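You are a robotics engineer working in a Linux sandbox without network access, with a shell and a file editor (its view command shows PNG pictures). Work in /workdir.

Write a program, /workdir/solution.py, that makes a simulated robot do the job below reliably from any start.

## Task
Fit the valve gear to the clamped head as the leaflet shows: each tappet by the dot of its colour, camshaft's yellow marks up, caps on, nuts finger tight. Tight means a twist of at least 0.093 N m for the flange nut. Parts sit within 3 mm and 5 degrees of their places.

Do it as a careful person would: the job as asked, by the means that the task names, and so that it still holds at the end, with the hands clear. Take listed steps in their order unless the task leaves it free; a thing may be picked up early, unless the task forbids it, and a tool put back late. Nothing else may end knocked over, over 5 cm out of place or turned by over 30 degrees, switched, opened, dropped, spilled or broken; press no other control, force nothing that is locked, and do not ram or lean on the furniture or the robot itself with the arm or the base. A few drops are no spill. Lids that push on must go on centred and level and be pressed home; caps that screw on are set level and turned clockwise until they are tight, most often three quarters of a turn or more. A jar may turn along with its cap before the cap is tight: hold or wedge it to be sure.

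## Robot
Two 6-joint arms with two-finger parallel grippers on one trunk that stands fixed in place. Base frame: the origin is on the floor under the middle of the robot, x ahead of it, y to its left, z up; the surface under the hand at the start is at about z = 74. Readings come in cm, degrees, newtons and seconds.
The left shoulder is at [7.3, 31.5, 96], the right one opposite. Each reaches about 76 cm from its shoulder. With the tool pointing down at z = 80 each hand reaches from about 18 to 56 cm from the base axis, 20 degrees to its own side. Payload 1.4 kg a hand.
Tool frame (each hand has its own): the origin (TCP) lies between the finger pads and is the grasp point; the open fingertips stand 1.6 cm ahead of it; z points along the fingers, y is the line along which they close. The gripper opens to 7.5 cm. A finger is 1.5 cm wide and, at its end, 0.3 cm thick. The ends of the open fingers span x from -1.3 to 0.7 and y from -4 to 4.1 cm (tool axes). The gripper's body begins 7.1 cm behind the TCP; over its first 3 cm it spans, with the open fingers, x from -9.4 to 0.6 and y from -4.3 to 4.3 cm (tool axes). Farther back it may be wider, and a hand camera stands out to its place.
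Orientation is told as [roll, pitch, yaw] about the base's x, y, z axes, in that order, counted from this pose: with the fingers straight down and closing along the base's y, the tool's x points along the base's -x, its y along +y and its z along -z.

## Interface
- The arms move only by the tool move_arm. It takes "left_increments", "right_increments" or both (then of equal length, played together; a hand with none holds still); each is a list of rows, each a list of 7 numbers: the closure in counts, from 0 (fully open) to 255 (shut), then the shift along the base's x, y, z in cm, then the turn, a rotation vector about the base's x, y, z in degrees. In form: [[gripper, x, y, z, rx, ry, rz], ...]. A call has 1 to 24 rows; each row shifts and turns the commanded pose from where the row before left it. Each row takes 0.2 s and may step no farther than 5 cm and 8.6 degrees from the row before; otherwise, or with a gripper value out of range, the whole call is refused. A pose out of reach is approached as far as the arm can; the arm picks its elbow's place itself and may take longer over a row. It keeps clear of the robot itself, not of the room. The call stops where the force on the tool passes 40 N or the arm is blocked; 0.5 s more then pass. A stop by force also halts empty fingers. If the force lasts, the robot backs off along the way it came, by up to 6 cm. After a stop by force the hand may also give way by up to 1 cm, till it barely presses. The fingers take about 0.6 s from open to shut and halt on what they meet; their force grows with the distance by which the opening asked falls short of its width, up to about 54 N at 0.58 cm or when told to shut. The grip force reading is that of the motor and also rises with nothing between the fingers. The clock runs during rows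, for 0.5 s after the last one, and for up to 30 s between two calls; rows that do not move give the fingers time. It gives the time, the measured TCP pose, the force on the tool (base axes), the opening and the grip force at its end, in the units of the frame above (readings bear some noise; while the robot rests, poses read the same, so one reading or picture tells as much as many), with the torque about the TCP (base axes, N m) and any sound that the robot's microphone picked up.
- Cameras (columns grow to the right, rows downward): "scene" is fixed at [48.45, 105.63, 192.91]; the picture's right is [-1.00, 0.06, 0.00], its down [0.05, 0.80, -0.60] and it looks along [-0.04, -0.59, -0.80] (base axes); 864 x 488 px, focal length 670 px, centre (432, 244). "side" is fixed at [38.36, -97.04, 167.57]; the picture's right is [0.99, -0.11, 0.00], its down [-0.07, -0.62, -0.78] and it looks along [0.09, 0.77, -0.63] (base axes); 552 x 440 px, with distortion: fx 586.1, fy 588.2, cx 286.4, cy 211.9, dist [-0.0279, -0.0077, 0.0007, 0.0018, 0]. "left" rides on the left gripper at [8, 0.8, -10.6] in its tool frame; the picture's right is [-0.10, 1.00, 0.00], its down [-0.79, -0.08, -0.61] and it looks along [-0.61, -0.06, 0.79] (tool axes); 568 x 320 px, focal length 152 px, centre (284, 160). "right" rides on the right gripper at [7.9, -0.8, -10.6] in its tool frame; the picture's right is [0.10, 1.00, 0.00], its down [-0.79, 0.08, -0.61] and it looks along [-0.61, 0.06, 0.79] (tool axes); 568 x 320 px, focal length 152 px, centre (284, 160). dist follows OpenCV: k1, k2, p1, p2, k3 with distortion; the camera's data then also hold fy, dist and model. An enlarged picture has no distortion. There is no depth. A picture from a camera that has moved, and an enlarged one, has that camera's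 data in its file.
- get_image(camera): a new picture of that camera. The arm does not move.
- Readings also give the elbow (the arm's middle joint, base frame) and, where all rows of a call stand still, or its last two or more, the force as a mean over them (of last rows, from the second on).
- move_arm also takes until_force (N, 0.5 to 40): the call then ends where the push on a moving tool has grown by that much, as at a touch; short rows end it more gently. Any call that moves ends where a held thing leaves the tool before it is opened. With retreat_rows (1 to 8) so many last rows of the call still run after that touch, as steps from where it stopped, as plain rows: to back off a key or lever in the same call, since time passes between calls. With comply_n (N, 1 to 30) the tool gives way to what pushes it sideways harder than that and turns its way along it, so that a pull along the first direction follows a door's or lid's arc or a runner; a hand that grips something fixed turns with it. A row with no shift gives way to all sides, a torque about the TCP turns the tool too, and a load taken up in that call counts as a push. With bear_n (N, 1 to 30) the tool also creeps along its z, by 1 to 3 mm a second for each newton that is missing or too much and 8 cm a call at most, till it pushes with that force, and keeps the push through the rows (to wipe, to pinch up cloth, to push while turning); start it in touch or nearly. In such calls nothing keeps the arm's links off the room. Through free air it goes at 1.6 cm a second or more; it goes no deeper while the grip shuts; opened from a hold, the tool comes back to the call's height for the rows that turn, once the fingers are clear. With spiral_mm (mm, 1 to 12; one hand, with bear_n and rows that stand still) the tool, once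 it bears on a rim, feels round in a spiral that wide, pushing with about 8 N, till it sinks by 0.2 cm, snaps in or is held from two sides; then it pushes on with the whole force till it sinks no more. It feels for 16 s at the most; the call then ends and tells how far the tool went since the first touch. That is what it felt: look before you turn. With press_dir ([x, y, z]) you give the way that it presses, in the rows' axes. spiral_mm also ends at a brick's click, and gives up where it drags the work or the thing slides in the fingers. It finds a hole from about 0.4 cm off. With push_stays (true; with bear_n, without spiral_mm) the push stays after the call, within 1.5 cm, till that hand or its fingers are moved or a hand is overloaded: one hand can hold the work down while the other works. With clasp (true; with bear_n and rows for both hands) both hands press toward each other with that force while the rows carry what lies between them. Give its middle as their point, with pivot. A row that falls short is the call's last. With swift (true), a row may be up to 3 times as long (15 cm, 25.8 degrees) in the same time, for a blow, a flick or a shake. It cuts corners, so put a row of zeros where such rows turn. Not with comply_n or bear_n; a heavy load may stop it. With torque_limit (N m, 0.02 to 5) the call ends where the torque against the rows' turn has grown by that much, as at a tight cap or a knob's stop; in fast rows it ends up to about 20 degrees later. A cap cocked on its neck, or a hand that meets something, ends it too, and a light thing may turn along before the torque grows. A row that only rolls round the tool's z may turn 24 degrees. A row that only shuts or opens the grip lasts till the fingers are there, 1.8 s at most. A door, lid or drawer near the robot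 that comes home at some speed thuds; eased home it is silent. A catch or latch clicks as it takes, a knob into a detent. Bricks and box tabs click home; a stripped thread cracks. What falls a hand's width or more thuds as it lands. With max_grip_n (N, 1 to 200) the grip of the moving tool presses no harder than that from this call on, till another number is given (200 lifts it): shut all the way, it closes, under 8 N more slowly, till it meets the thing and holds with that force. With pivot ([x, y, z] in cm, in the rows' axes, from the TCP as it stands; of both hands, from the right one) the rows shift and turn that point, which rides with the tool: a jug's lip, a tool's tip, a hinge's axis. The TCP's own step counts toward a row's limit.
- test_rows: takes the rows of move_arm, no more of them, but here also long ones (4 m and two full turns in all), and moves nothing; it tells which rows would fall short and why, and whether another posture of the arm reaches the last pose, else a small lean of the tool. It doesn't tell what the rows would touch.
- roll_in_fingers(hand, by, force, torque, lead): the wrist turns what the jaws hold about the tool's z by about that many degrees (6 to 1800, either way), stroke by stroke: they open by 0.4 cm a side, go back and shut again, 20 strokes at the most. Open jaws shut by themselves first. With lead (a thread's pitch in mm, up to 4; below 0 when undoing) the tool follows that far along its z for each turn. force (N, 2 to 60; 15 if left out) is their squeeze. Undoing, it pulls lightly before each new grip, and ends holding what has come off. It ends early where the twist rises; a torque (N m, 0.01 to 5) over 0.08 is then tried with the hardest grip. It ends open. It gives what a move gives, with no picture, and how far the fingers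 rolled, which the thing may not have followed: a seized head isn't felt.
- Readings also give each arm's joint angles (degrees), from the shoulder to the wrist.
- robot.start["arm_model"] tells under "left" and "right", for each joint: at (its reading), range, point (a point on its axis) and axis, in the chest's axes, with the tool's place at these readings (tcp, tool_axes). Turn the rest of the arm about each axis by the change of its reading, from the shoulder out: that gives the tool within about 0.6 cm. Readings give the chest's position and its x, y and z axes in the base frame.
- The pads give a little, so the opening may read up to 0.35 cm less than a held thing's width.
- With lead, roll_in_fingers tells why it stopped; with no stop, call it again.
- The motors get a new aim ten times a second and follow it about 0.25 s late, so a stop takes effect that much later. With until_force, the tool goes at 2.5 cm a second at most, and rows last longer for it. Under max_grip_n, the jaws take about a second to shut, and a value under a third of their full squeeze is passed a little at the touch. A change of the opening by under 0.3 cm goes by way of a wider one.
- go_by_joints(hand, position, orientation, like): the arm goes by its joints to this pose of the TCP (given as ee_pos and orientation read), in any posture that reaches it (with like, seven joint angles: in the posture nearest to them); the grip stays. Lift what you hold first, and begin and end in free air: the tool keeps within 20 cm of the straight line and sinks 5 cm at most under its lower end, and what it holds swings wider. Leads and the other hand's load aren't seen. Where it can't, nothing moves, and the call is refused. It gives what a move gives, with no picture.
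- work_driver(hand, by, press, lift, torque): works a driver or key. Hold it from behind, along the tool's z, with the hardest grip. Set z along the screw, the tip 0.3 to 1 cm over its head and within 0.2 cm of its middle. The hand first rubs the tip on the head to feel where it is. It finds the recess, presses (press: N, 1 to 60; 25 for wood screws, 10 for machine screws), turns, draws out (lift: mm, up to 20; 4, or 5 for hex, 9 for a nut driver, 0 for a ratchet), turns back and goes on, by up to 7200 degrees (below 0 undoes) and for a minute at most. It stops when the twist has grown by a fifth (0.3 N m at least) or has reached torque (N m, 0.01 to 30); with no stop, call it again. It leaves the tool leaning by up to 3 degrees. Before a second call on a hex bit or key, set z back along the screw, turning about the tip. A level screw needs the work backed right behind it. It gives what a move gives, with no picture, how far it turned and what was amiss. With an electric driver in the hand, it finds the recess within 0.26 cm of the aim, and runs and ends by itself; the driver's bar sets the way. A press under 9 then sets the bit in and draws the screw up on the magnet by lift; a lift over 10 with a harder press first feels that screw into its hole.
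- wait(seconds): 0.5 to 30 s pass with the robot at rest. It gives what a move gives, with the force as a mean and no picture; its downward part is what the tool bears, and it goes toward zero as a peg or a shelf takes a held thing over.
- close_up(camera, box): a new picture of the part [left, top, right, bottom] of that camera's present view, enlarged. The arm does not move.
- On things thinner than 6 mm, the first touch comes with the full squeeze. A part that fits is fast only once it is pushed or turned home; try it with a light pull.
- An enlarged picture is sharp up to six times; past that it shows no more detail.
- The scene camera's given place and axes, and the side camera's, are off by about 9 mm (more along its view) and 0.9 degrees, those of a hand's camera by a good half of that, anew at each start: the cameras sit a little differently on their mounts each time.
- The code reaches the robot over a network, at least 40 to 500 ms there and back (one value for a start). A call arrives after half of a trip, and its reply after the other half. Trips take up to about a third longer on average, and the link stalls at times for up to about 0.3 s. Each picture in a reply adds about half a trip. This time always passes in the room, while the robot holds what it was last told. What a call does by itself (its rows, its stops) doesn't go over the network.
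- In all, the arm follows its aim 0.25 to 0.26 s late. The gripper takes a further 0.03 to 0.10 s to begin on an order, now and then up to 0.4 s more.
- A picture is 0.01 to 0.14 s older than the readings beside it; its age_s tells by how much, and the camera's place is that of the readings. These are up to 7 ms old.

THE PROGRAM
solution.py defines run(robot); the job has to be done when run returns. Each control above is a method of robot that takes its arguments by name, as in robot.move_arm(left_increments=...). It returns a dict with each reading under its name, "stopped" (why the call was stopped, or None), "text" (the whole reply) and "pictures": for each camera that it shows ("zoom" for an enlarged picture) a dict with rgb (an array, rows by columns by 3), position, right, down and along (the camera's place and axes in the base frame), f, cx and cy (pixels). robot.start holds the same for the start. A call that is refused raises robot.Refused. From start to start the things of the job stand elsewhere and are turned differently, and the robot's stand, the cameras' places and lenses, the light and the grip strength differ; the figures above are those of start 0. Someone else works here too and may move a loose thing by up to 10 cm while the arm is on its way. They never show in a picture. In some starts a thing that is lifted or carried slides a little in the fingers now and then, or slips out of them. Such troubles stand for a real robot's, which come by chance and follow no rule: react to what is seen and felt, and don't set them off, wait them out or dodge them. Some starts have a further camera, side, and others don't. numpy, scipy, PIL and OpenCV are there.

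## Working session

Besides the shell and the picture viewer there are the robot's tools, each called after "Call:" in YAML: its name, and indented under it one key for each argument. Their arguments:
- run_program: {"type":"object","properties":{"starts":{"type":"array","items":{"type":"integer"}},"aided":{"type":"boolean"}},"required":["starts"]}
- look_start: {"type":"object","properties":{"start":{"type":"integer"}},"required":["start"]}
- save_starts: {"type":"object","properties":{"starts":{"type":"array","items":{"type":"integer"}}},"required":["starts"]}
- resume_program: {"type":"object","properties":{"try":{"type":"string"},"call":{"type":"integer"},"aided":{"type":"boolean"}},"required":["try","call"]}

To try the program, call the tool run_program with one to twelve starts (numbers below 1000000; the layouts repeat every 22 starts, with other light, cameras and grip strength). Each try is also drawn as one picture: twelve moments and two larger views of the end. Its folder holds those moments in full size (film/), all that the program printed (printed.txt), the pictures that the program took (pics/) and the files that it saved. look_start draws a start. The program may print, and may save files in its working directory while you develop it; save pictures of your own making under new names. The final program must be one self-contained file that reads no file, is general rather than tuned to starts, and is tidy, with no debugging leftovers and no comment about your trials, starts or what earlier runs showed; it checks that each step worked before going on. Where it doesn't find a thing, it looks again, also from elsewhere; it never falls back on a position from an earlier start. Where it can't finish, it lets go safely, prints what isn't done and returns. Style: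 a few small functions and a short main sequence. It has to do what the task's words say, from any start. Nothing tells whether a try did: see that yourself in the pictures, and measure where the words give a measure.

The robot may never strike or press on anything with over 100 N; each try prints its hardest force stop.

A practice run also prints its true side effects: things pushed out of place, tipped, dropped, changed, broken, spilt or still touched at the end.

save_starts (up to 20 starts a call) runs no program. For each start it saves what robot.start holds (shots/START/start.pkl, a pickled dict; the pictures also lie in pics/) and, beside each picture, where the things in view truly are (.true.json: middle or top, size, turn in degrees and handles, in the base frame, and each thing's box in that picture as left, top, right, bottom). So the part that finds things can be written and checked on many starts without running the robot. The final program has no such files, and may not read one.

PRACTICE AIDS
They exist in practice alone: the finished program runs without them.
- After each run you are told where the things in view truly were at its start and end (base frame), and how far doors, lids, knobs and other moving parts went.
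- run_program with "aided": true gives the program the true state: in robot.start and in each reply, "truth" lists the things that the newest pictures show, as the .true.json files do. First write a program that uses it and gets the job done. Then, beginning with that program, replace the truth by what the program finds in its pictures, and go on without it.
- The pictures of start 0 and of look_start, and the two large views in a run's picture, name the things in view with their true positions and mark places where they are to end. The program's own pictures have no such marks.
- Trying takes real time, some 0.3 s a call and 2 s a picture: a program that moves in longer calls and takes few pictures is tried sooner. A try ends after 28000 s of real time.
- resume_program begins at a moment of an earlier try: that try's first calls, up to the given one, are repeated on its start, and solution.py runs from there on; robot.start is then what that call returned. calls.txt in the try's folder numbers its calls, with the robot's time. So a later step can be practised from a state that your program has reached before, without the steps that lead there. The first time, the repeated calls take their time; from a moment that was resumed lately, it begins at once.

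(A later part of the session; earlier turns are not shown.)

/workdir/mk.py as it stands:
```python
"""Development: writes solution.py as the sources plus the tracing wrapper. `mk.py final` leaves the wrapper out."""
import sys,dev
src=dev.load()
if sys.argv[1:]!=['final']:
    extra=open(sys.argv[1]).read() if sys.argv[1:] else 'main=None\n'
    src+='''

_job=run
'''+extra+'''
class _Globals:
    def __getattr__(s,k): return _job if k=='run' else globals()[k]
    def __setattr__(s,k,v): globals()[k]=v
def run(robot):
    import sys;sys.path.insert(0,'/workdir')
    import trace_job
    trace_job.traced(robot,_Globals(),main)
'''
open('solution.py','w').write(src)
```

Call:
run_program:
  starts: [0,1,3,4,7,9,10,11,12,14,15,18]

```text
start 0: the program ran to its end; ended at 108 s after 89 calls; force stops 0; side effects: none; picture: runs/033_start0/film.png
truly, at the start (base frame, cm): camshaft middle [36.5, 14.3, 77.9], turned -90.0 degrees; silver tappet middle [42.5, 37.2, 75.3], turned -37.0 degrees; black tappet middle [37.6, 45.9, 75.3], turned 142.0 degrees; black tappet middle [57.1, 41.0, 75.3], turned -111.0 degrees; silver tappet middle [39.4, 60.6, 75.3], turned 156.0 degrees; silver tappet middle [60.7, 47.3, 75.3], turned -120.0 degrees; black tappet middle [52.9, 50.7, 75.3], turned -57.0 degrees; black tappet middle [63.4, 56.7, 75.3], turned -175.0 degrees; silver tappet middle [66.3, 33.5, 75.3], turned 94.0 degrees; camshaft cap middle [58.1, -14.3, 75.0], turned -135.0 degrees; camshaft cap middle [56.6, -26.6, 75.0], turned -51.0 degrees; camshaft cap middle [67.2, -26.9, 75.0], turned 100.0 degrees; flange nut middle [31.6, -6.9, 74.7], turned -83.0 degrees; flange nut middle [50.6, -14.8, 74.7], turned -23.0 degrees; flange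 nut middle [39.9, -12.5, 74.7], turned 158.0 degrees; flange nut middle [41.8, -19.6, 74.7], turned 83.0 degrees
truly, at the end (base frame, cm): camshaft middle [36.5, 14.3, 77.9], turned -90.0 degrees; silver tappet middle [42.5, 37.2, 75.3], turned -37.0 degrees; black tappet middle [37.6, 45.9, 75.3], turned 142.0 degrees; black tappet middle [57.1, 41.0, 75.3], turned -111.0 degrees; silver tappet middle [39.4, 60.6, 75.3], turned 156.0 degrees; silver tappet middle [60.7, 47.3, 75.3], turned -120.0 degrees; black tappet middle [52.9, 50.7, 75.3], turned -57.0 degrees; black tappet middle [63.4, 56.7, 75.3], turned -175.0 degrees; silver tappet middle [66.3, 33.5, 75.3], turned 94.0 degrees; camshaft cap middle [58.1, -14.3, 75.0], turned -135.0 degrees; camshaft cap middle [56.6, -26.6, 75.0], turned -51.0 degrees; camshaft cap middle [67.2, -26.9, 75.0], turned 100.0 degrees; flange nut middle [31.6, -6.9, 74.7], turned -83.0 degrees; flange nut middle [50.6, -14.8, 74.7], turned -23.0 degrees; flange nut middle [39.9, -12.5, 74.7], turned 158.0 degrees; flange nut middle [41.8, -19.6, 74.7], turned 83.0 degrees
89 89 missing [] lies [] 18

start 1: the program ran to its end; ended at 154 s after 104 calls; force stops 0; side effects: none; picture: runs/033_start1/film.png
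truly, at the start (base frame, cm): camshaft middle [26.5, -0.7, 77.9], turned -90.0 degrees; silver tappet middle [27.0, 26.5, 75.3], turned -16.0 degrees; black tappet middle [37.2, 45.1, 75.3], turned 73.0 degrees; black tappet middle [45.6, 25.0, 75.3], turned -95.0 degrees; silver tappet middle [32.0, 34.4, 75.3], turned -74.0 degrees; silver tappet middle [47.6, 36.1, 75.3], turned -65.0 degrees; black tappet middle [37.8, 29.8, 75.3], turned -94.0 degrees; black tappet middle [55.8, 30.7, 75.3], turned 73.0 degrees; silver tappet middle [56.8, 20.6, 75.3], turned -159.0 degrees; camshaft cap middle [45.2, -36.0, 75.0], turned -16.0 degrees; camshaft cap middle [61.0, -29.6, 75.0], turned -145.0 degrees; camshaft cap middle [51.4, -44.5, 75.0], turned 6.0 degrees; flange nut middle [25.3, -27.6, 74.7], turned 5.0 degrees; flange nut middle [37.5, -31.3, 74.7], turned 115.0 degrees; flange nut middle [29.0, -33.1, 74.7], turned 139.0 degrees; flange nut middle [37.6, -38.5, 74.7], turned -179.0 degrees
truly, at the end (base frame, cm): camshaft middle [26.5, -0.7, 77.9], turned -90.0 degrees; silver tappet middle [27.0, 26.5, 75.3], turned -16.0 degrees; black tappet middle [37.2, 45.1, 75.3], turned 73.0 degrees; black tappet middle [45.6, 25.0, 75.3], turned -95.0 degrees; silver tappet middle [32.0, 34.4, 75.3], turned -74.0 degrees; silver tappet middle [47.6, 36.1, 75.3], turned -65.0 degrees; black tappet middle [37.8, 29.8, 75.3], turned -94.0 degrees; black tappet middle [55.8, 30.7, 75.3], turned 73.0 degrees; silver tappet middle [56.8, 20.6, 75.3], turned -159.0 degrees; camshaft cap middle [45.2, -36.0, 75.0], turned -16.0 degrees; camshaft cap middle [61.0, -29.6, 75.0], turned -145.0 degrees; camshaft cap middle [51.4, -44.5, 75.0], turned 6.0 degrees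; flange nut middle [25.3, -27.6, 74.7], turned 5.0 degrees; flange nut middle [37.5, -31.3, 74.7], turned 115.0 degrees; flange nut middle [29.0, -33.1, 74.7], turned 139.0 degrees; flange nut middle [37.6, -38.5, 74.7], turned -179.0 degrees
104 104 missing [] lies [] 18

start 3: the program ran to its end; ended at 126 s after 101 calls; force stops 0; side effects: none; picture: runs/033_start3/film.png
truly, at the start (base frame, cm): camshaft middle [26.5, -25.7, 77.9], turned -90.0 degrees; silver tappet middle [20.2, -10.4, 75.3], turned 142.0 degrees; black tappet middle [28.6, 8.3, 75.3], turned -95.0 degrees; black tappet middle [43.4, 0.8, 75.3], turned -85.0 degrees; silver tappet middle [22.2, 9.9, 75.3], turned 74.0 degrees; silver tappet middle [46.9, 9.3, 75.3], turned -174.0 degrees; black tappet middle [35.4, -0.5, 75.3], turned -87.0 degrees; black tappet middle [51.4, 4.2, 75.3], turned 81.0 degrees; silver tappet middle [53.8, -8.7, 75.3], turned 177.0 degrees; camshaft cap middle [62.5, -45.1, 75.0], turned -109.0 degrees; camshaft cap middle [53.4, -57.0, 75.0], turned -102.0 degrees; camshaft cap middle [47.1, -72.9, 75.0], turned 152.0 degrees; flange nut middle [41.8, -50.6, 74.7], turned -66.0 degrees; flange nut middle [34.8, -51.4, 74.7], turned -89.0 degrees; flange nut middle [38.6, -62.2, 74.7], turned -129.0 degrees; flange nut middle [32.8, -59.8, 74.7], turned 156.0 degrees
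truly, at the end (base frame, cm): camshaft middle [26.5, -25.7, 77.9], turned -90.0 degrees; silver tappet middle [20.2, -10.4, 75.3], turned 142.0 degrees; black tappet middle [28.6, 8.3, 75.3], turned -95.0 degrees; black tappet middle [43.4, 0.8, 75.3], turned -85.0 degrees; silver tappet middle [22.2, 9.9, 75.3], turned 74.0 degrees; silver tappet middle [46.9, 9.3, 75.3], turned -174.0 degrees; black tappet middle [35.4, -0.5, 75.3], turned -87.0 degrees; black tappet middle [51.4, 4.2, 75.3], turned 81.0 degrees; silver tappet middle [53.8, -8.7, 75.3], turned 177.0 degrees; camshaft cap middle [62.5, -45.1, 75.0], turned -109.0 degrees; camshaft cap middle [53.4, -57.0, 75.0], turned -102.0 degrees; camshaft cap middle [47.1, -72.9, 75.0], turned 152.0 degrees; flange nut middle [41.8, -50.6, 74.7], turned -66.0 degrees; flange nut middle [34.8, -51.4, 74.7], turned -89.0 degrees; flange nut middle [38.6, -62.2, 74.7], turned -129.0 degrees; flange nut middle [32.8, -59.8, 74.7], turned 156.0 degrees
101 101 missing [] lies [] 18

start 4: the program ran to its end; ended at 133 s after 77 calls; force stops 0; side effects: none; picture: runs/033_start4/film.png
truly, at the start (base frame, cm): camshaft middle [28.3, 9.1, 76.0], turned -96.0 degrees; silver tappet middle [33.1, 36.5, 75.3], turned -20.0 degrees; black tappet middle [43.4, 50.7, 75.3], turned 46.0 degrees; black tappet middle [52.2, 35.0, 75.3], turned -90.0 degrees; silver tappet middle [50.4, 48.7, 75.3], turned -114.0 degrees; silver tappet middle [52.2, 41.4, 75.3], turned -90.0 degrees; black tappet middle [45.6, 38.2, 75.3], turned 117.0 degrees; black tappet middle [57.6, 42.7, 75.3], turned -67.0 degrees; silver tappet middle [63.2, 35.4, 75.3], turned 170.0 degrees; camshaft cap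 middle [63.6, -24.3, 75.0], turned 133.0 degrees; camshaft cap middle [57.0, -30.0, 75.0], turned -94.0 degrees; camshaft cap middle [53.6, -42.1, 75.0], turned -179.0 degrees; flange nut middle [43.2, -14.2, 74.7], turned -110.0 degrees; flange nut middle [50.5, -19.5, 74.7], turned 97.0 degrees; flange nut middle [39.7, -28.5, 74.7], turned 165.0 degrees; flange nut middle [47.0, -30.0, 74.7], turned -63.0 degrees
truly, at the end (base frame, cm): camshaft middle [28.3, 9.1, 76.0], turned -96.0 degrees; silver tappet middle [33.1, 36.5, 75.3], turned -20.0 degrees; black tappet middle [43.4, 50.7, 75.3], turned 46.0 degrees; black tappet middle [52.2, 35.0, 75.3], turned -90.0 degrees; silver tappet middle [50.4, 48.7, 75.3], turned -114.0 degrees; silver tappet middle [52.2, 41.4, 75.3], turned -90.0 degrees; black tappet middle [45.6, 38.2, 75.3], turned 117.0 degrees; black tappet middle [57.6, 42.7, 75.3], turned -67.0 degrees; silver tappet middle [63.2, 35.4, 75.3], turned 170.0 degrees; camshaft cap middle [63.6, -24.3, 75.0], turned 133.0 degrees; camshaft cap middle [57.0, -30.0, 75.0], turned -94.0 degrees; camshaft cap middle [53.6, -42.1, 75.0], turned -179.0 degrees; flange nut middle [43.2, -14.2, 74.7], turned -110.0 degrees; flange nut middle [50.5, -19.5, 74.7], turned 97.0 degrees; flange nut middle [39.7, -28.5, 74.7], turned 165.0 degrees; flange nut middle [47.0, -30.0, 74.7], turned -63.0 degrees
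77 77 missing [] lies [] 18

start 7: the program ran to its end; ended at 147 s after 112 calls; force stops 0; side effects: none; picture: runs/033_start7/film.png
truly, at the start (base frame, cm): camshaft middle [36.5, 4.3, 77.9], turned -90.0 degrees; silver tappet middle [32.2, 37.4, 75.3], turned -98.0 degrees; black tappet middle [40.8, 31.1, 75.3], turned -87.0 degrees; black tappet middle [65.4, 16.8, 75.3], turned 53.0 degrees; silver tappet middle [34.1, 44.7, 75.3], turned -89.0 degrees; silver tappet middle [53.1, 49.6, 75.3], turned -121.0 degrees; black tappet middle [41.4, 40.0, 75.3], turned -121.0 degrees; black tappet middle [71.7, 39.5, 75.3], turned -157.0 degrees; silver tappet middle [64.2, 29.8, 75.3], turned -13.0 degrees; camshaft cap middle [61.1, -22.4, 75.0], turned -56.0 degrees; camshaft cap middle [66.7, -33.7, 75.0], turned -24.0 degrees; camshaft cap middle [56.3, -42.5, 75.0], turned 142.0 degrees; flange nut middle [41.9, -16.9, 74.7], turned 18.0 degrees; flange nut middle [37.9, -22.8, 74.7], turned -90.0 degrees; flange nut middle [45.4, -25.0, 74.7], turned -132.0 degrees; flange nut middle [54.7, -22.5, 74.7], turned -58.0 degrees
truly, at the end (base frame, cm): camshaft middle [36.5, 4.3, 77.9], turned -90.0 degrees; silver tappet middle [32.2, 37.4, 75.3], turned -98.0 degrees; black tappet middle [40.8, 31.1, 75.3], turned -87.0 degrees; black tappet middle [65.4, 16.8, 75.3], turned 53.0 degrees; silver tappet middle [34.1, 44.7, 75.3], turned -89.0 degrees; silver tappet middle [53.1, 49.6, 75.3], turned -121.0 degrees; black tappet middle [41.4, 40.0, 75.3], turned -121.0 degrees; black tappet middle [71.7, 39.5, 75.3], turned -157.0 degrees; silver tappet middle [64.2, 29.8, 75.3], turned -13.0 degrees; camshaft cap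 middle [61.1, -22.4, 75.0], turned -56.0 degrees; camshaft cap middle [66.7, -33.7, 75.0], turned -24.0 degrees; camshaft cap middle [56.3, -42.5, 75.0], turned 142.0 degrees; flange nut middle [41.9, -16.9, 74.7], turned 18.0 degrees; flange nut middle [37.9, -22.8, 74.7], turned -90.0 degrees; flange nut middle [45.4, -25.0, 74.7], turned -132.0 degrees; flange nut middle [54.7, -22.5, 74.7], turned -58.0 degrees
112 112 missing [] lies [] 18

start 9: the program ran to its end; ended at 153 s after 81 calls; force stops 0; side effects: none; picture: runs/033_start9/film.png
truly, at the start (base frame, cm): camshaft middle [26.5, -0.7, 77.9], turned -90.0 degrees; silver tappet middle [32.2, 21.1, 75.3], turned 8.0 degrees; black tappet middle [26.1, 43.0, 75.3], turned -89.0 degrees; black tappet middle [40.4, 29.9, 75.3], turned 174.0 degrees; silver tappet middle [37.1, 35.5, 75.3], turned 13.0 degrees; silver tappet middle [45.8, 38.9, 75.3], turned -103.0 degrees; black tappet middle [28.9, 29.2, 75.3], turned -115.0 degrees; black tappet middle [43.3, 46.2, 75.3], turned -38.0 degrees; silver tappet middle [53.6, 37.2, 75.3], turned 123.0 degrees; camshaft cap middle [56.8, -28.5, 75.0], turned -52.0 degrees; camshaft cap middle [60.0, -35.6, 75.0], turned -103.0 degrees; camshaft cap middle [51.1, -50.3, 75.0], turned 68.0 degrees; flange nut middle [44.1, -33.9, 74.7], turned -158.0 degrees; flange nut middle [49.7, -29.9, 74.7], turned 163.0 degrees; flange nut middle [21.8, -35.6, 74.7], turned -85.0 degrees; flange nut middle [28.1, -28.6, 74.7], turned 43.0 degrees
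truly, at the end (base frame, cm): camshaft middle [26.5, -0.7, 77.9], turned -90.0 degrees; silver tappet middle [32.2, 21.1, 75.3], turned 8.0 degrees; black tappet middle [26.1, 43.0, 75.3], turned -89.0 degrees; black tappet middle [40.4, 29.9, 75.3], turned 174.0 degrees; silver tappet middle [37.1, 35.5, 75.3], turned 13.0 degrees; silver tappet middle [45.8, 38.9, 75.3], turned -103.0 degrees; black tappet middle [28.9, 29.2, 75.3], turned -115.0 degrees; black tappet middle [43.3, 46.2, 75.3], turned -38.0 degrees; silver tappet middle [53.6, 37.2, 75.3], turned 123.0 degrees; camshaft cap middle [56.8, -28.5, 75.0], turned -52.0 degrees; camshaft cap middle [60.0, -35.6, 75.0], turned -103.0 degrees; camshaft cap middle [51.1, -50.3, 75.0], turned 68.0 degrees; flange nut middle [44.1, -33.9, 74.7], turned -158.0 degrees; flange nut middle [49.7, -29.9, 74.7], turned 163.0 degrees; flange nut middle [21.8, -35.6, 74.7], turned -85.0 degrees; flange nut middle [28.1, -28.6, 74.7], turned 43.0 degrees
81 81 missing [] lies [] 18

start 10: the program ran to its end; ended at 109 s after 83 calls; force stops 0; side effects: none; picture: runs/033_start10/film.png
truly, at the start (base frame, cm): camshaft middle [41.5, -0.7, 77.9], turned -90.0 degrees; silver tappet middle [35.9, 13.9, 75.3], turned 128.0 degrees; black tappet middle [38.7, 32.5, 75.3], turned 177.0 degrees; black tappet middle [55.8, 29.0, 75.3], turned -69.0 degrees; silver tappet middle [50.3, 44.7, 75.3], turned -166.0 degrees; silver tappet middle [43.7, 31.1, 75.3], turned -177.0 degrees; black tappet middle [39.2, 25.4, 75.3], turned -95.0 degrees; black tappet middle [70.6, 39.1, 75.3], turned -67.0 degrees; silver tappet middle [66.9, 23.7, 75.3], turned 139.0 degrees; camshaft cap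 middle [67.8, -28.1, 75.0], turned -21.0 degrees; camshaft cap middle [72.6, -45.2, 75.0], turned 19.0 degrees; camshaft cap middle [54.6, -52.5, 75.0], turned -84.0 degrees; flange nut middle [43.8, -29.1, 74.7], turned 88.0 degrees; flange nut middle [40.3, -29.7, 74.7], turned -170.0 degrees; flange nut middle [55.8, -26.9, 74.7], turned -34.0 degrees; flange nut middle [45.5, -38.4, 74.7], turned -62.0 degrees
truly, at the end (base frame, cm): camshaft middle [41.5, -0.7, 77.9], turned -90.0 degrees; silver tappet middle [35.9, 13.9, 75.3], turned 128.0 degrees; black tappet middle [38.7, 32.5, 75.3], turned 177.0 degrees; black tappet middle [55.8, 29.0, 75.3], turned -69.0 degrees; silver tappet middle [50.3, 44.7, 75.3], turned -166.0 degrees; silver tappet middle [43.7, 31.1, 75.3], turned -177.0 degrees; black tappet middle [39.2, 25.4, 75.3], turned -95.0 degrees; black tappet middle [70.6, 39.1, 75.3], turned -67.0 degrees; silver tappet middle [66.9, 23.7, 75.3], turned 139.0 degrees; camshaft cap middle [67.8, -28.1, 75.0], turned -21.0 degrees; camshaft cap middle [72.6, -45.2, 75.0], turned 19.0 degrees; camshaft cap middle [54.6, -52.5, 75.0], turned -84.0 degrees; flange nut middle [43.8, -29.1, 74.7], turned 88.0 degrees; flange nut middle [40.3, -29.7, 74.7], turned -170.0 degrees; flange nut middle [55.8, -26.9, 74.7], turned -34.0 degrees; flange nut middle [45.5, -38.4, 74.7], turned -62.0 degrees
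83 83 missing [] lies [] 18

start 11: the program ran to its end; ended at 138 s after 92 calls; force stops 0; side effects: none; picture: runs/033_start11/film.png
truly, at the start (base frame, cm): camshaft middle [31.5, -20.7, 77.9], turned -90.0 degrees; silver tappet middle [25.6, 3.6, 75.3], turned 38.0 degrees; black tappet middle [34.0, 14.3, 75.3], turned 10.0 degrees; black tappet middle [48.1, 7.8, 75.3], turned -27.0 degrees; silver tappet middle [48.4, 26.0, 75.3], turned 23.0 degrees; silver tappet middle [43.4, 15.5, 75.3], turned 125.0 degrees; black tappet middle [36.6, 8.4, 75.3], turned 171.0 degrees; black tappet middle [52.3, 15.6, 75.3], turned 16.0 degrees; silver tappet middle [58.4, 7.1, 75.3], turned 36.0 degrees; camshaft cap middle [66.8, -51.5, 75.0], turned 168.0 degrees; camshaft cap middle [57.8, -53.2, 75.0], turned 103.0 degrees; camshaft cap middle [54.7, -59.8, 75.0], turned -82.0 degrees; flange nut middle [47.9, -49.4, 74.7], turned 165.0 degrees; flange nut middle [51.0, -45.7, 74.7], turned -64.0 degrees; flange nut middle [29.4, -54.0, 74.7], turned 175.0 degrees; flange nut middle [41.8, -44.6, 74.7], turned -15.0 degrees
truly, at the end (base frame, cm): camshaft middle [31.5, -20.7, 77.9], turned -90.0 degrees; silver tappet middle [25.6, 3.6, 75.3], turned 38.0 degrees; black tappet middle [34.0, 14.3, 75.3], turned 10.0 degrees; black tappet middle [48.1, 7.8, 75.3], turned -27.0 degrees; silver tappet middle [48.4, 26.0, 75.3], turned 23.0 degrees; silver tappet middle [43.4, 15.5, 75.3], turned 125.0 degrees; black tappet middle [36.6, 8.4, 75.3], turned 171.0 degrees; black tappet middle [52.3, 15.6, 75.3], turned 16.0 degrees; silver tappet middle [58.4, 7.1, 75.3], turned 36.0 degrees; camshaft cap middle [66.8,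 -51.5, 75.0], turned 168.0 degrees; camshaft cap middle [57.8, -53.2, 75.0], turned 103.0 degrees; camshaft cap middle [54.7, -59.8, 75.0], turned -82.0 degrees; flange nut middle [47.9, -49.4, 74.7], turned 165.0 degrees; flange nut middle [51.0, -45.7, 74.7], turned -64.0 degrees; flange nut middle [29.4, -54.0, 74.7], turned 175.0 degrees; flange nut middle [41.8, -44.6, 74.7], turned -15.0 degrees
92 92 missing [] lies [] 18

start 12: the program ran to its end; ended at 167 s after 108 calls; force stops 0; side effects: none; picture: runs/033_start12/film.png
truly, at the start (base frame, cm): camshaft middle [31.5, -0.7, 77.9], turned -90.0 degrees; silver tappet middle [40.9, 23.7, 75.3], turned 100.0 degrees; black tappet middle [27.2, 31.5, 75.3], turned 160.0 degrees; black tappet middle [45.9, 33.0, 75.3], turned 148.0 degrees; silver tappet middle [35.1, 37.5, 75.3], turned -135.0 degrees; silver tappet middle [48.2, 46.7, 75.3], turned -39.0 degrees; black tappet middle [33.6, 28.3, 75.3], turned -177.0 degrees; black tappet middle [52.7, 36.4, 75.3], turned 60.0 degrees; silver tappet middle [68.4, 32.6, 75.3], turned 33.0 degrees; camshaft cap middle [64.9, -23.0, 75.0], turned 138.0 degrees; camshaft cap middle [58.5, -36.5, 75.0], turned 124.0 degrees; camshaft cap middle [49.1, -39.1, 75.0], turned 2.0 degrees; flange nut middle [47.9, -25.6, 74.7], turned -115.0 degrees; flange nut middle [38.4, -24.2, 74.7], turned -78.0 degrees; flange nut middle [32.9, -38.0, 74.7], turned -95.0 degrees; flange nut middle [52.3, -25.6, 74.7], turned -17.0 degrees
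truly, at the end (base frame, cm): camshaft middle [31.5, -0.7, 77.9], turned -90.0 degrees; silver tappet middle [40.9, 23.7, 75.3], turned 100.0 degrees; black tappet middle [27.2, 31.5, 75.3], turned 160.0 degrees; black tappet middle [45.9, 33.0, 75.3], turned 148.0 degrees; silver tappet middle [35.1, 37.5, 75.3], turned -135.0 degrees; silver tappet middle [48.2, 46.7, 75.3], turned -39.0 degrees; black tappet middle [33.6, 28.3, 75.3], turned -177.0 degrees; black tappet middle [52.7, 36.4, 75.3], turned 60.0 degrees; silver tappet middle [68.4, 32.6, 75.3], turned 33.0 degrees; camshaft cap middle [64.9, -23.0, 75.0], turned 138.0 degrees; camshaft cap middle [58.5, -36.5, 75.0], turned 124.0 degrees; camshaft cap middle [49.1, -39.1, 75.0], turned 2.0 degrees; flange nut middle [47.9, -25.6, 74.7], turned -115.0 degrees; flange nut middle [38.4, -24.2, 74.7], turned -78.0 degrees; flange nut middle [32.9, -38.0, 74.7], turned -95.0 degrees; flange nut middle [52.3, -25.6, 74.7], turned -17.0 degrees
108 108 missing [] lies [] 18

start 14: the program ran to its end; ended at 161 s after 118 calls; force stops 0; side effects: none; picture: runs/033_start14/film.png
truly, at the start (base frame, cm): camshaft middle [26.1, 4.7, 76.0], turned 89.0 degrees; silver tappet middle [27.7, 35.7, 75.3], turned 104.0 degrees; black tappet middle [33.7, 43.2, 75.3], turned -27.0 degrees; black tappet middle [46.8, 31.1, 75.3], turned 60.0 degrees; silver tappet middle [44.4, 41.8, 75.3], turned -44.0 degrees; silver tappet middle [50.5, 40.0, 75.3], turned -128.0 degrees; black tappet middle [37.5, 17.4, 75.3], turned 10.0 degrees; black tappet middle [59.1, 38.3, 75.3], turned -128.0 degrees; silver tappet middle [57.1, 32.3, 75.3], turned 121.0 degrees; camshaft cap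 middle [51.3, -26.4, 75.0], turned -118.0 degrees; camshaft cap middle [69.1, -26.8, 75.0], turned 55.0 degrees; camshaft cap middle [57.9, -41.1, 75.0], turned -12.0 degrees; flange nut middle [28.0, -21.3, 74.7], turned 122.0 degrees; flange nut middle [45.8, -18.9, 74.7], turned 32.0 degrees; flange nut middle [39.5, -19.4, 74.7], turned -100.0 degrees; flange nut middle [34.2, -19.4, 74.7], turned -34.0 degrees
truly, at the end (base frame, cm): camshaft middle [26.1, 4.7, 76.0], turned 89.0 degrees; silver tappet middle [27.7, 35.7, 75.3], turned 104.0 degrees; black tappet middle [33.7, 43.2, 75.3], turned -27.0 degrees; black tappet middle [46.8, 31.1, 75.3], turned 60.0 degrees; silver tappet middle [44.4, 41.8, 75.3], turned -44.0 degrees; silver tappet middle [50.5, 40.0, 75.3], turned -128.0 degrees; black tappet middle [37.5, 17.4, 75.3], turned 10.0 degrees; black tappet middle [59.1, 38.3, 75.3], turned -128.0 degrees; silver tappet middle [57.1, 32.3, 75.3], turned 121.0 degrees; camshaft cap middle [51.3, -26.4, 75.0], turned -118.0 degrees; camshaft cap middle [69.1, -26.8, 75.0], turned 55.0 degrees; camshaft cap middle [57.9, -41.1, 75.0], turned -12.0 degrees; flange nut middle [28.0, -21.3, 74.7], turned 122.0 degrees; flange nut middle [45.8, -18.9, 74.7], turned 32.0 degrees; flange nut middle [39.5, -19.4, 74.7], turned -100.0 degrees; flange nut middle [34.2, -19.4, 74.7], turned -34.0 degrees
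118 118 missing [] lies [] 18

start 15: the program ran to its end; ended at 121 s after 87 calls; force stops 0; side effects: none; picture: runs/033_start15/film.png
truly, at the start (base frame, cm): camshaft middle [36.5, 4.3, 77.9], turned -90.0 degrees; silver tappet middle [42.4, 31.6, 75.3], turned 55.0 degrees; black tappet middle [32.1, 36.0, 75.3], turned 50.0 degrees; black tappet middle [63.6, 21.1, 75.3], turned -73.0 degrees; silver tappet middle [35.0, 41.7, 75.3], turned 79.0 degrees; silver tappet middle [53.9, 50.4, 75.3], turned 132.0 degrees; black tappet middle [55.8, 33.3, 75.3], turned -70.0 degrees; black tappet middle [55.9, 41.0, 75.3], turned -132.0 degrees; silver tappet middle [63.8, 29.5, 75.3], turned 73.0 degrees; camshaft cap middle [68.7, -21.2, 75.0], turned 140.0 degrees; camshaft cap middle [65.2, -34.6, 75.0], turned 30.0 degrees; camshaft cap middle [56.5, -36.9, 75.0], turned 121.0 degrees; flange nut middle [30.0, -14.6, 74.7], turned -58.0 degrees; flange nut middle [44.6, -17.1, 74.7], turned -110.0 degrees; flange nut middle [42.7, -21.8, 74.7], turned -50.0 degrees; flange nut middle [58.6, -29.9, 74.7], turned -40.0 degrees
truly, at the end (base frame, cm): camshaft middle [36.5, 4.3, 77.9], turned -90.0 degrees; silver tappet middle [42.4, 31.6, 75.3], turned 55.0 degrees; black tappet middle [32.1, 36.0, 75.3], turned 50.0 degrees; black tappet middle [63.6, 21.1, 75.3], turned -73.0 degrees; silver tappet middle [35.0, 41.7, 75.3], turned 79.0 degrees; silver tappet middle [53.9, 50.4, 75.3], turned 132.0 degrees; black tappet middle [55.8, 33.3, 75.3], turned -70.0 degrees; black tappet middle [55.9, 41.0, 75.3], turned -132.0 degrees; silver tappet middle [63.8, 29.5, 75.3], turned 73.0 degrees; camshaft cap middle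 [68.7, -21.2, 75.0], turned 140.0 degrees; camshaft cap middle [65.2, -34.6, 75.0], turned 30.0 degrees; camshaft cap middle [56.5, -36.9, 75.0], turned 121.0 degrees; flange nut middle [30.0, -14.6, 74.7], turned -58.0 degrees; flange nut middle [44.6, -17.1, 74.7], turned -110.0 degrees; flange nut middle [42.7, -21.8, 74.7], turned -50.0 degrees; flange nut middle [58.6, -29.9, 74.7], turned -40.0 degrees
87 87 missing [] lies [] 18

start 18: the program ran to its end; ended at 143 s after 115 calls; force stops 0; side effects: none; picture: runs/033_start18/film.png
truly, at the start (base frame, cm): camshaft middle [31.5, -20.7, 77.9], turned -90.0 degrees; silver tappet middle [37.4, -2.1, 75.3], turned 124.0 degrees; black tappet middle [26.5, 10.8, 75.3], turned 84.0 degrees; black tappet middle [48.5, 5.6, 75.3], turned -10.0 degrees; silver tappet middle [32.4, 7.3, 75.3], turned -64.0 degrees; silver tappet middle [56.3, 17.7, 75.3], turned 61.0 degrees; black tappet middle [42.6, 10.7, 75.3], turned 32.0 degrees; black tappet middle [74.4, 6.7, 75.3], turned 109.0 degrees; silver tappet middle [57.5, 6.3, 75.3], turned 125.0 degrees; camshaft cap middle [60.5, -49.5, 75.0], turned -22.0 degrees; camshaft cap middle [49.1, -56.5, 75.0], turned -33.0 degrees; camshaft cap middle [49.8, -67.1, 75.0], turned -156.0 degrees; flange nut middle [47.5, -46.0, 74.7], turned 155.0 degrees; flange nut middle [40.2, -43.4, 74.7], turned -53.0 degrees; flange nut middle [42.6, -50.3, 74.7], turned -75.0 degrees; flange nut middle [37.6, -56.4, 74.7], turned 107.0 degrees
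truly, at the end (base frame, cm): camshaft middle [31.5, -20.7, 77.9], turned -90.0 degrees; silver tappet middle [37.4, -2.1, 75.3], turned 124.0 degrees; black tappet middle [26.5, 10.8, 75.3], turned 84.0 degrees; black tappet middle [48.5, 5.6, 75.3], turned -10.0 degrees; silver tappet middle [32.4, 7.3, 75.3], turned -64.0 degrees; silver tappet middle [56.3, 17.7, 75.3], turned 61.0 degrees; black tappet middle [42.6, 10.7, 75.3], turned 32.0 degrees; black tappet middle [74.4, 6.7, 75.3], turned 109.0 degrees; silver tappet middle [57.5, 6.3, 75.3], turned 125.0 degrees; camshaft cap middle [60.5, -49.5, 75.0], turned -22.0 degrees; camshaft cap middle [49.1, -56.5, 75.0], turned -33.0 degrees; camshaft cap middle [49.8, -67.1, 75.0], turned -156.0 degrees; flange nut middle [47.5, -46.0, 74.7], turned 155.0 degrees; flange nut middle [40.2, -43.4, 74.7], turned -53.0 degrees; flange nut middle [42.6, -50.3, 74.7], turned -75.0 degrees; flange nut middle [37.6, -56.4, 74.7], turned 107.0 degrees
115 115 missing [] lies [] 18
```

```bash
cd /workdir; python3 mk.py
```

```text
(no output)
```

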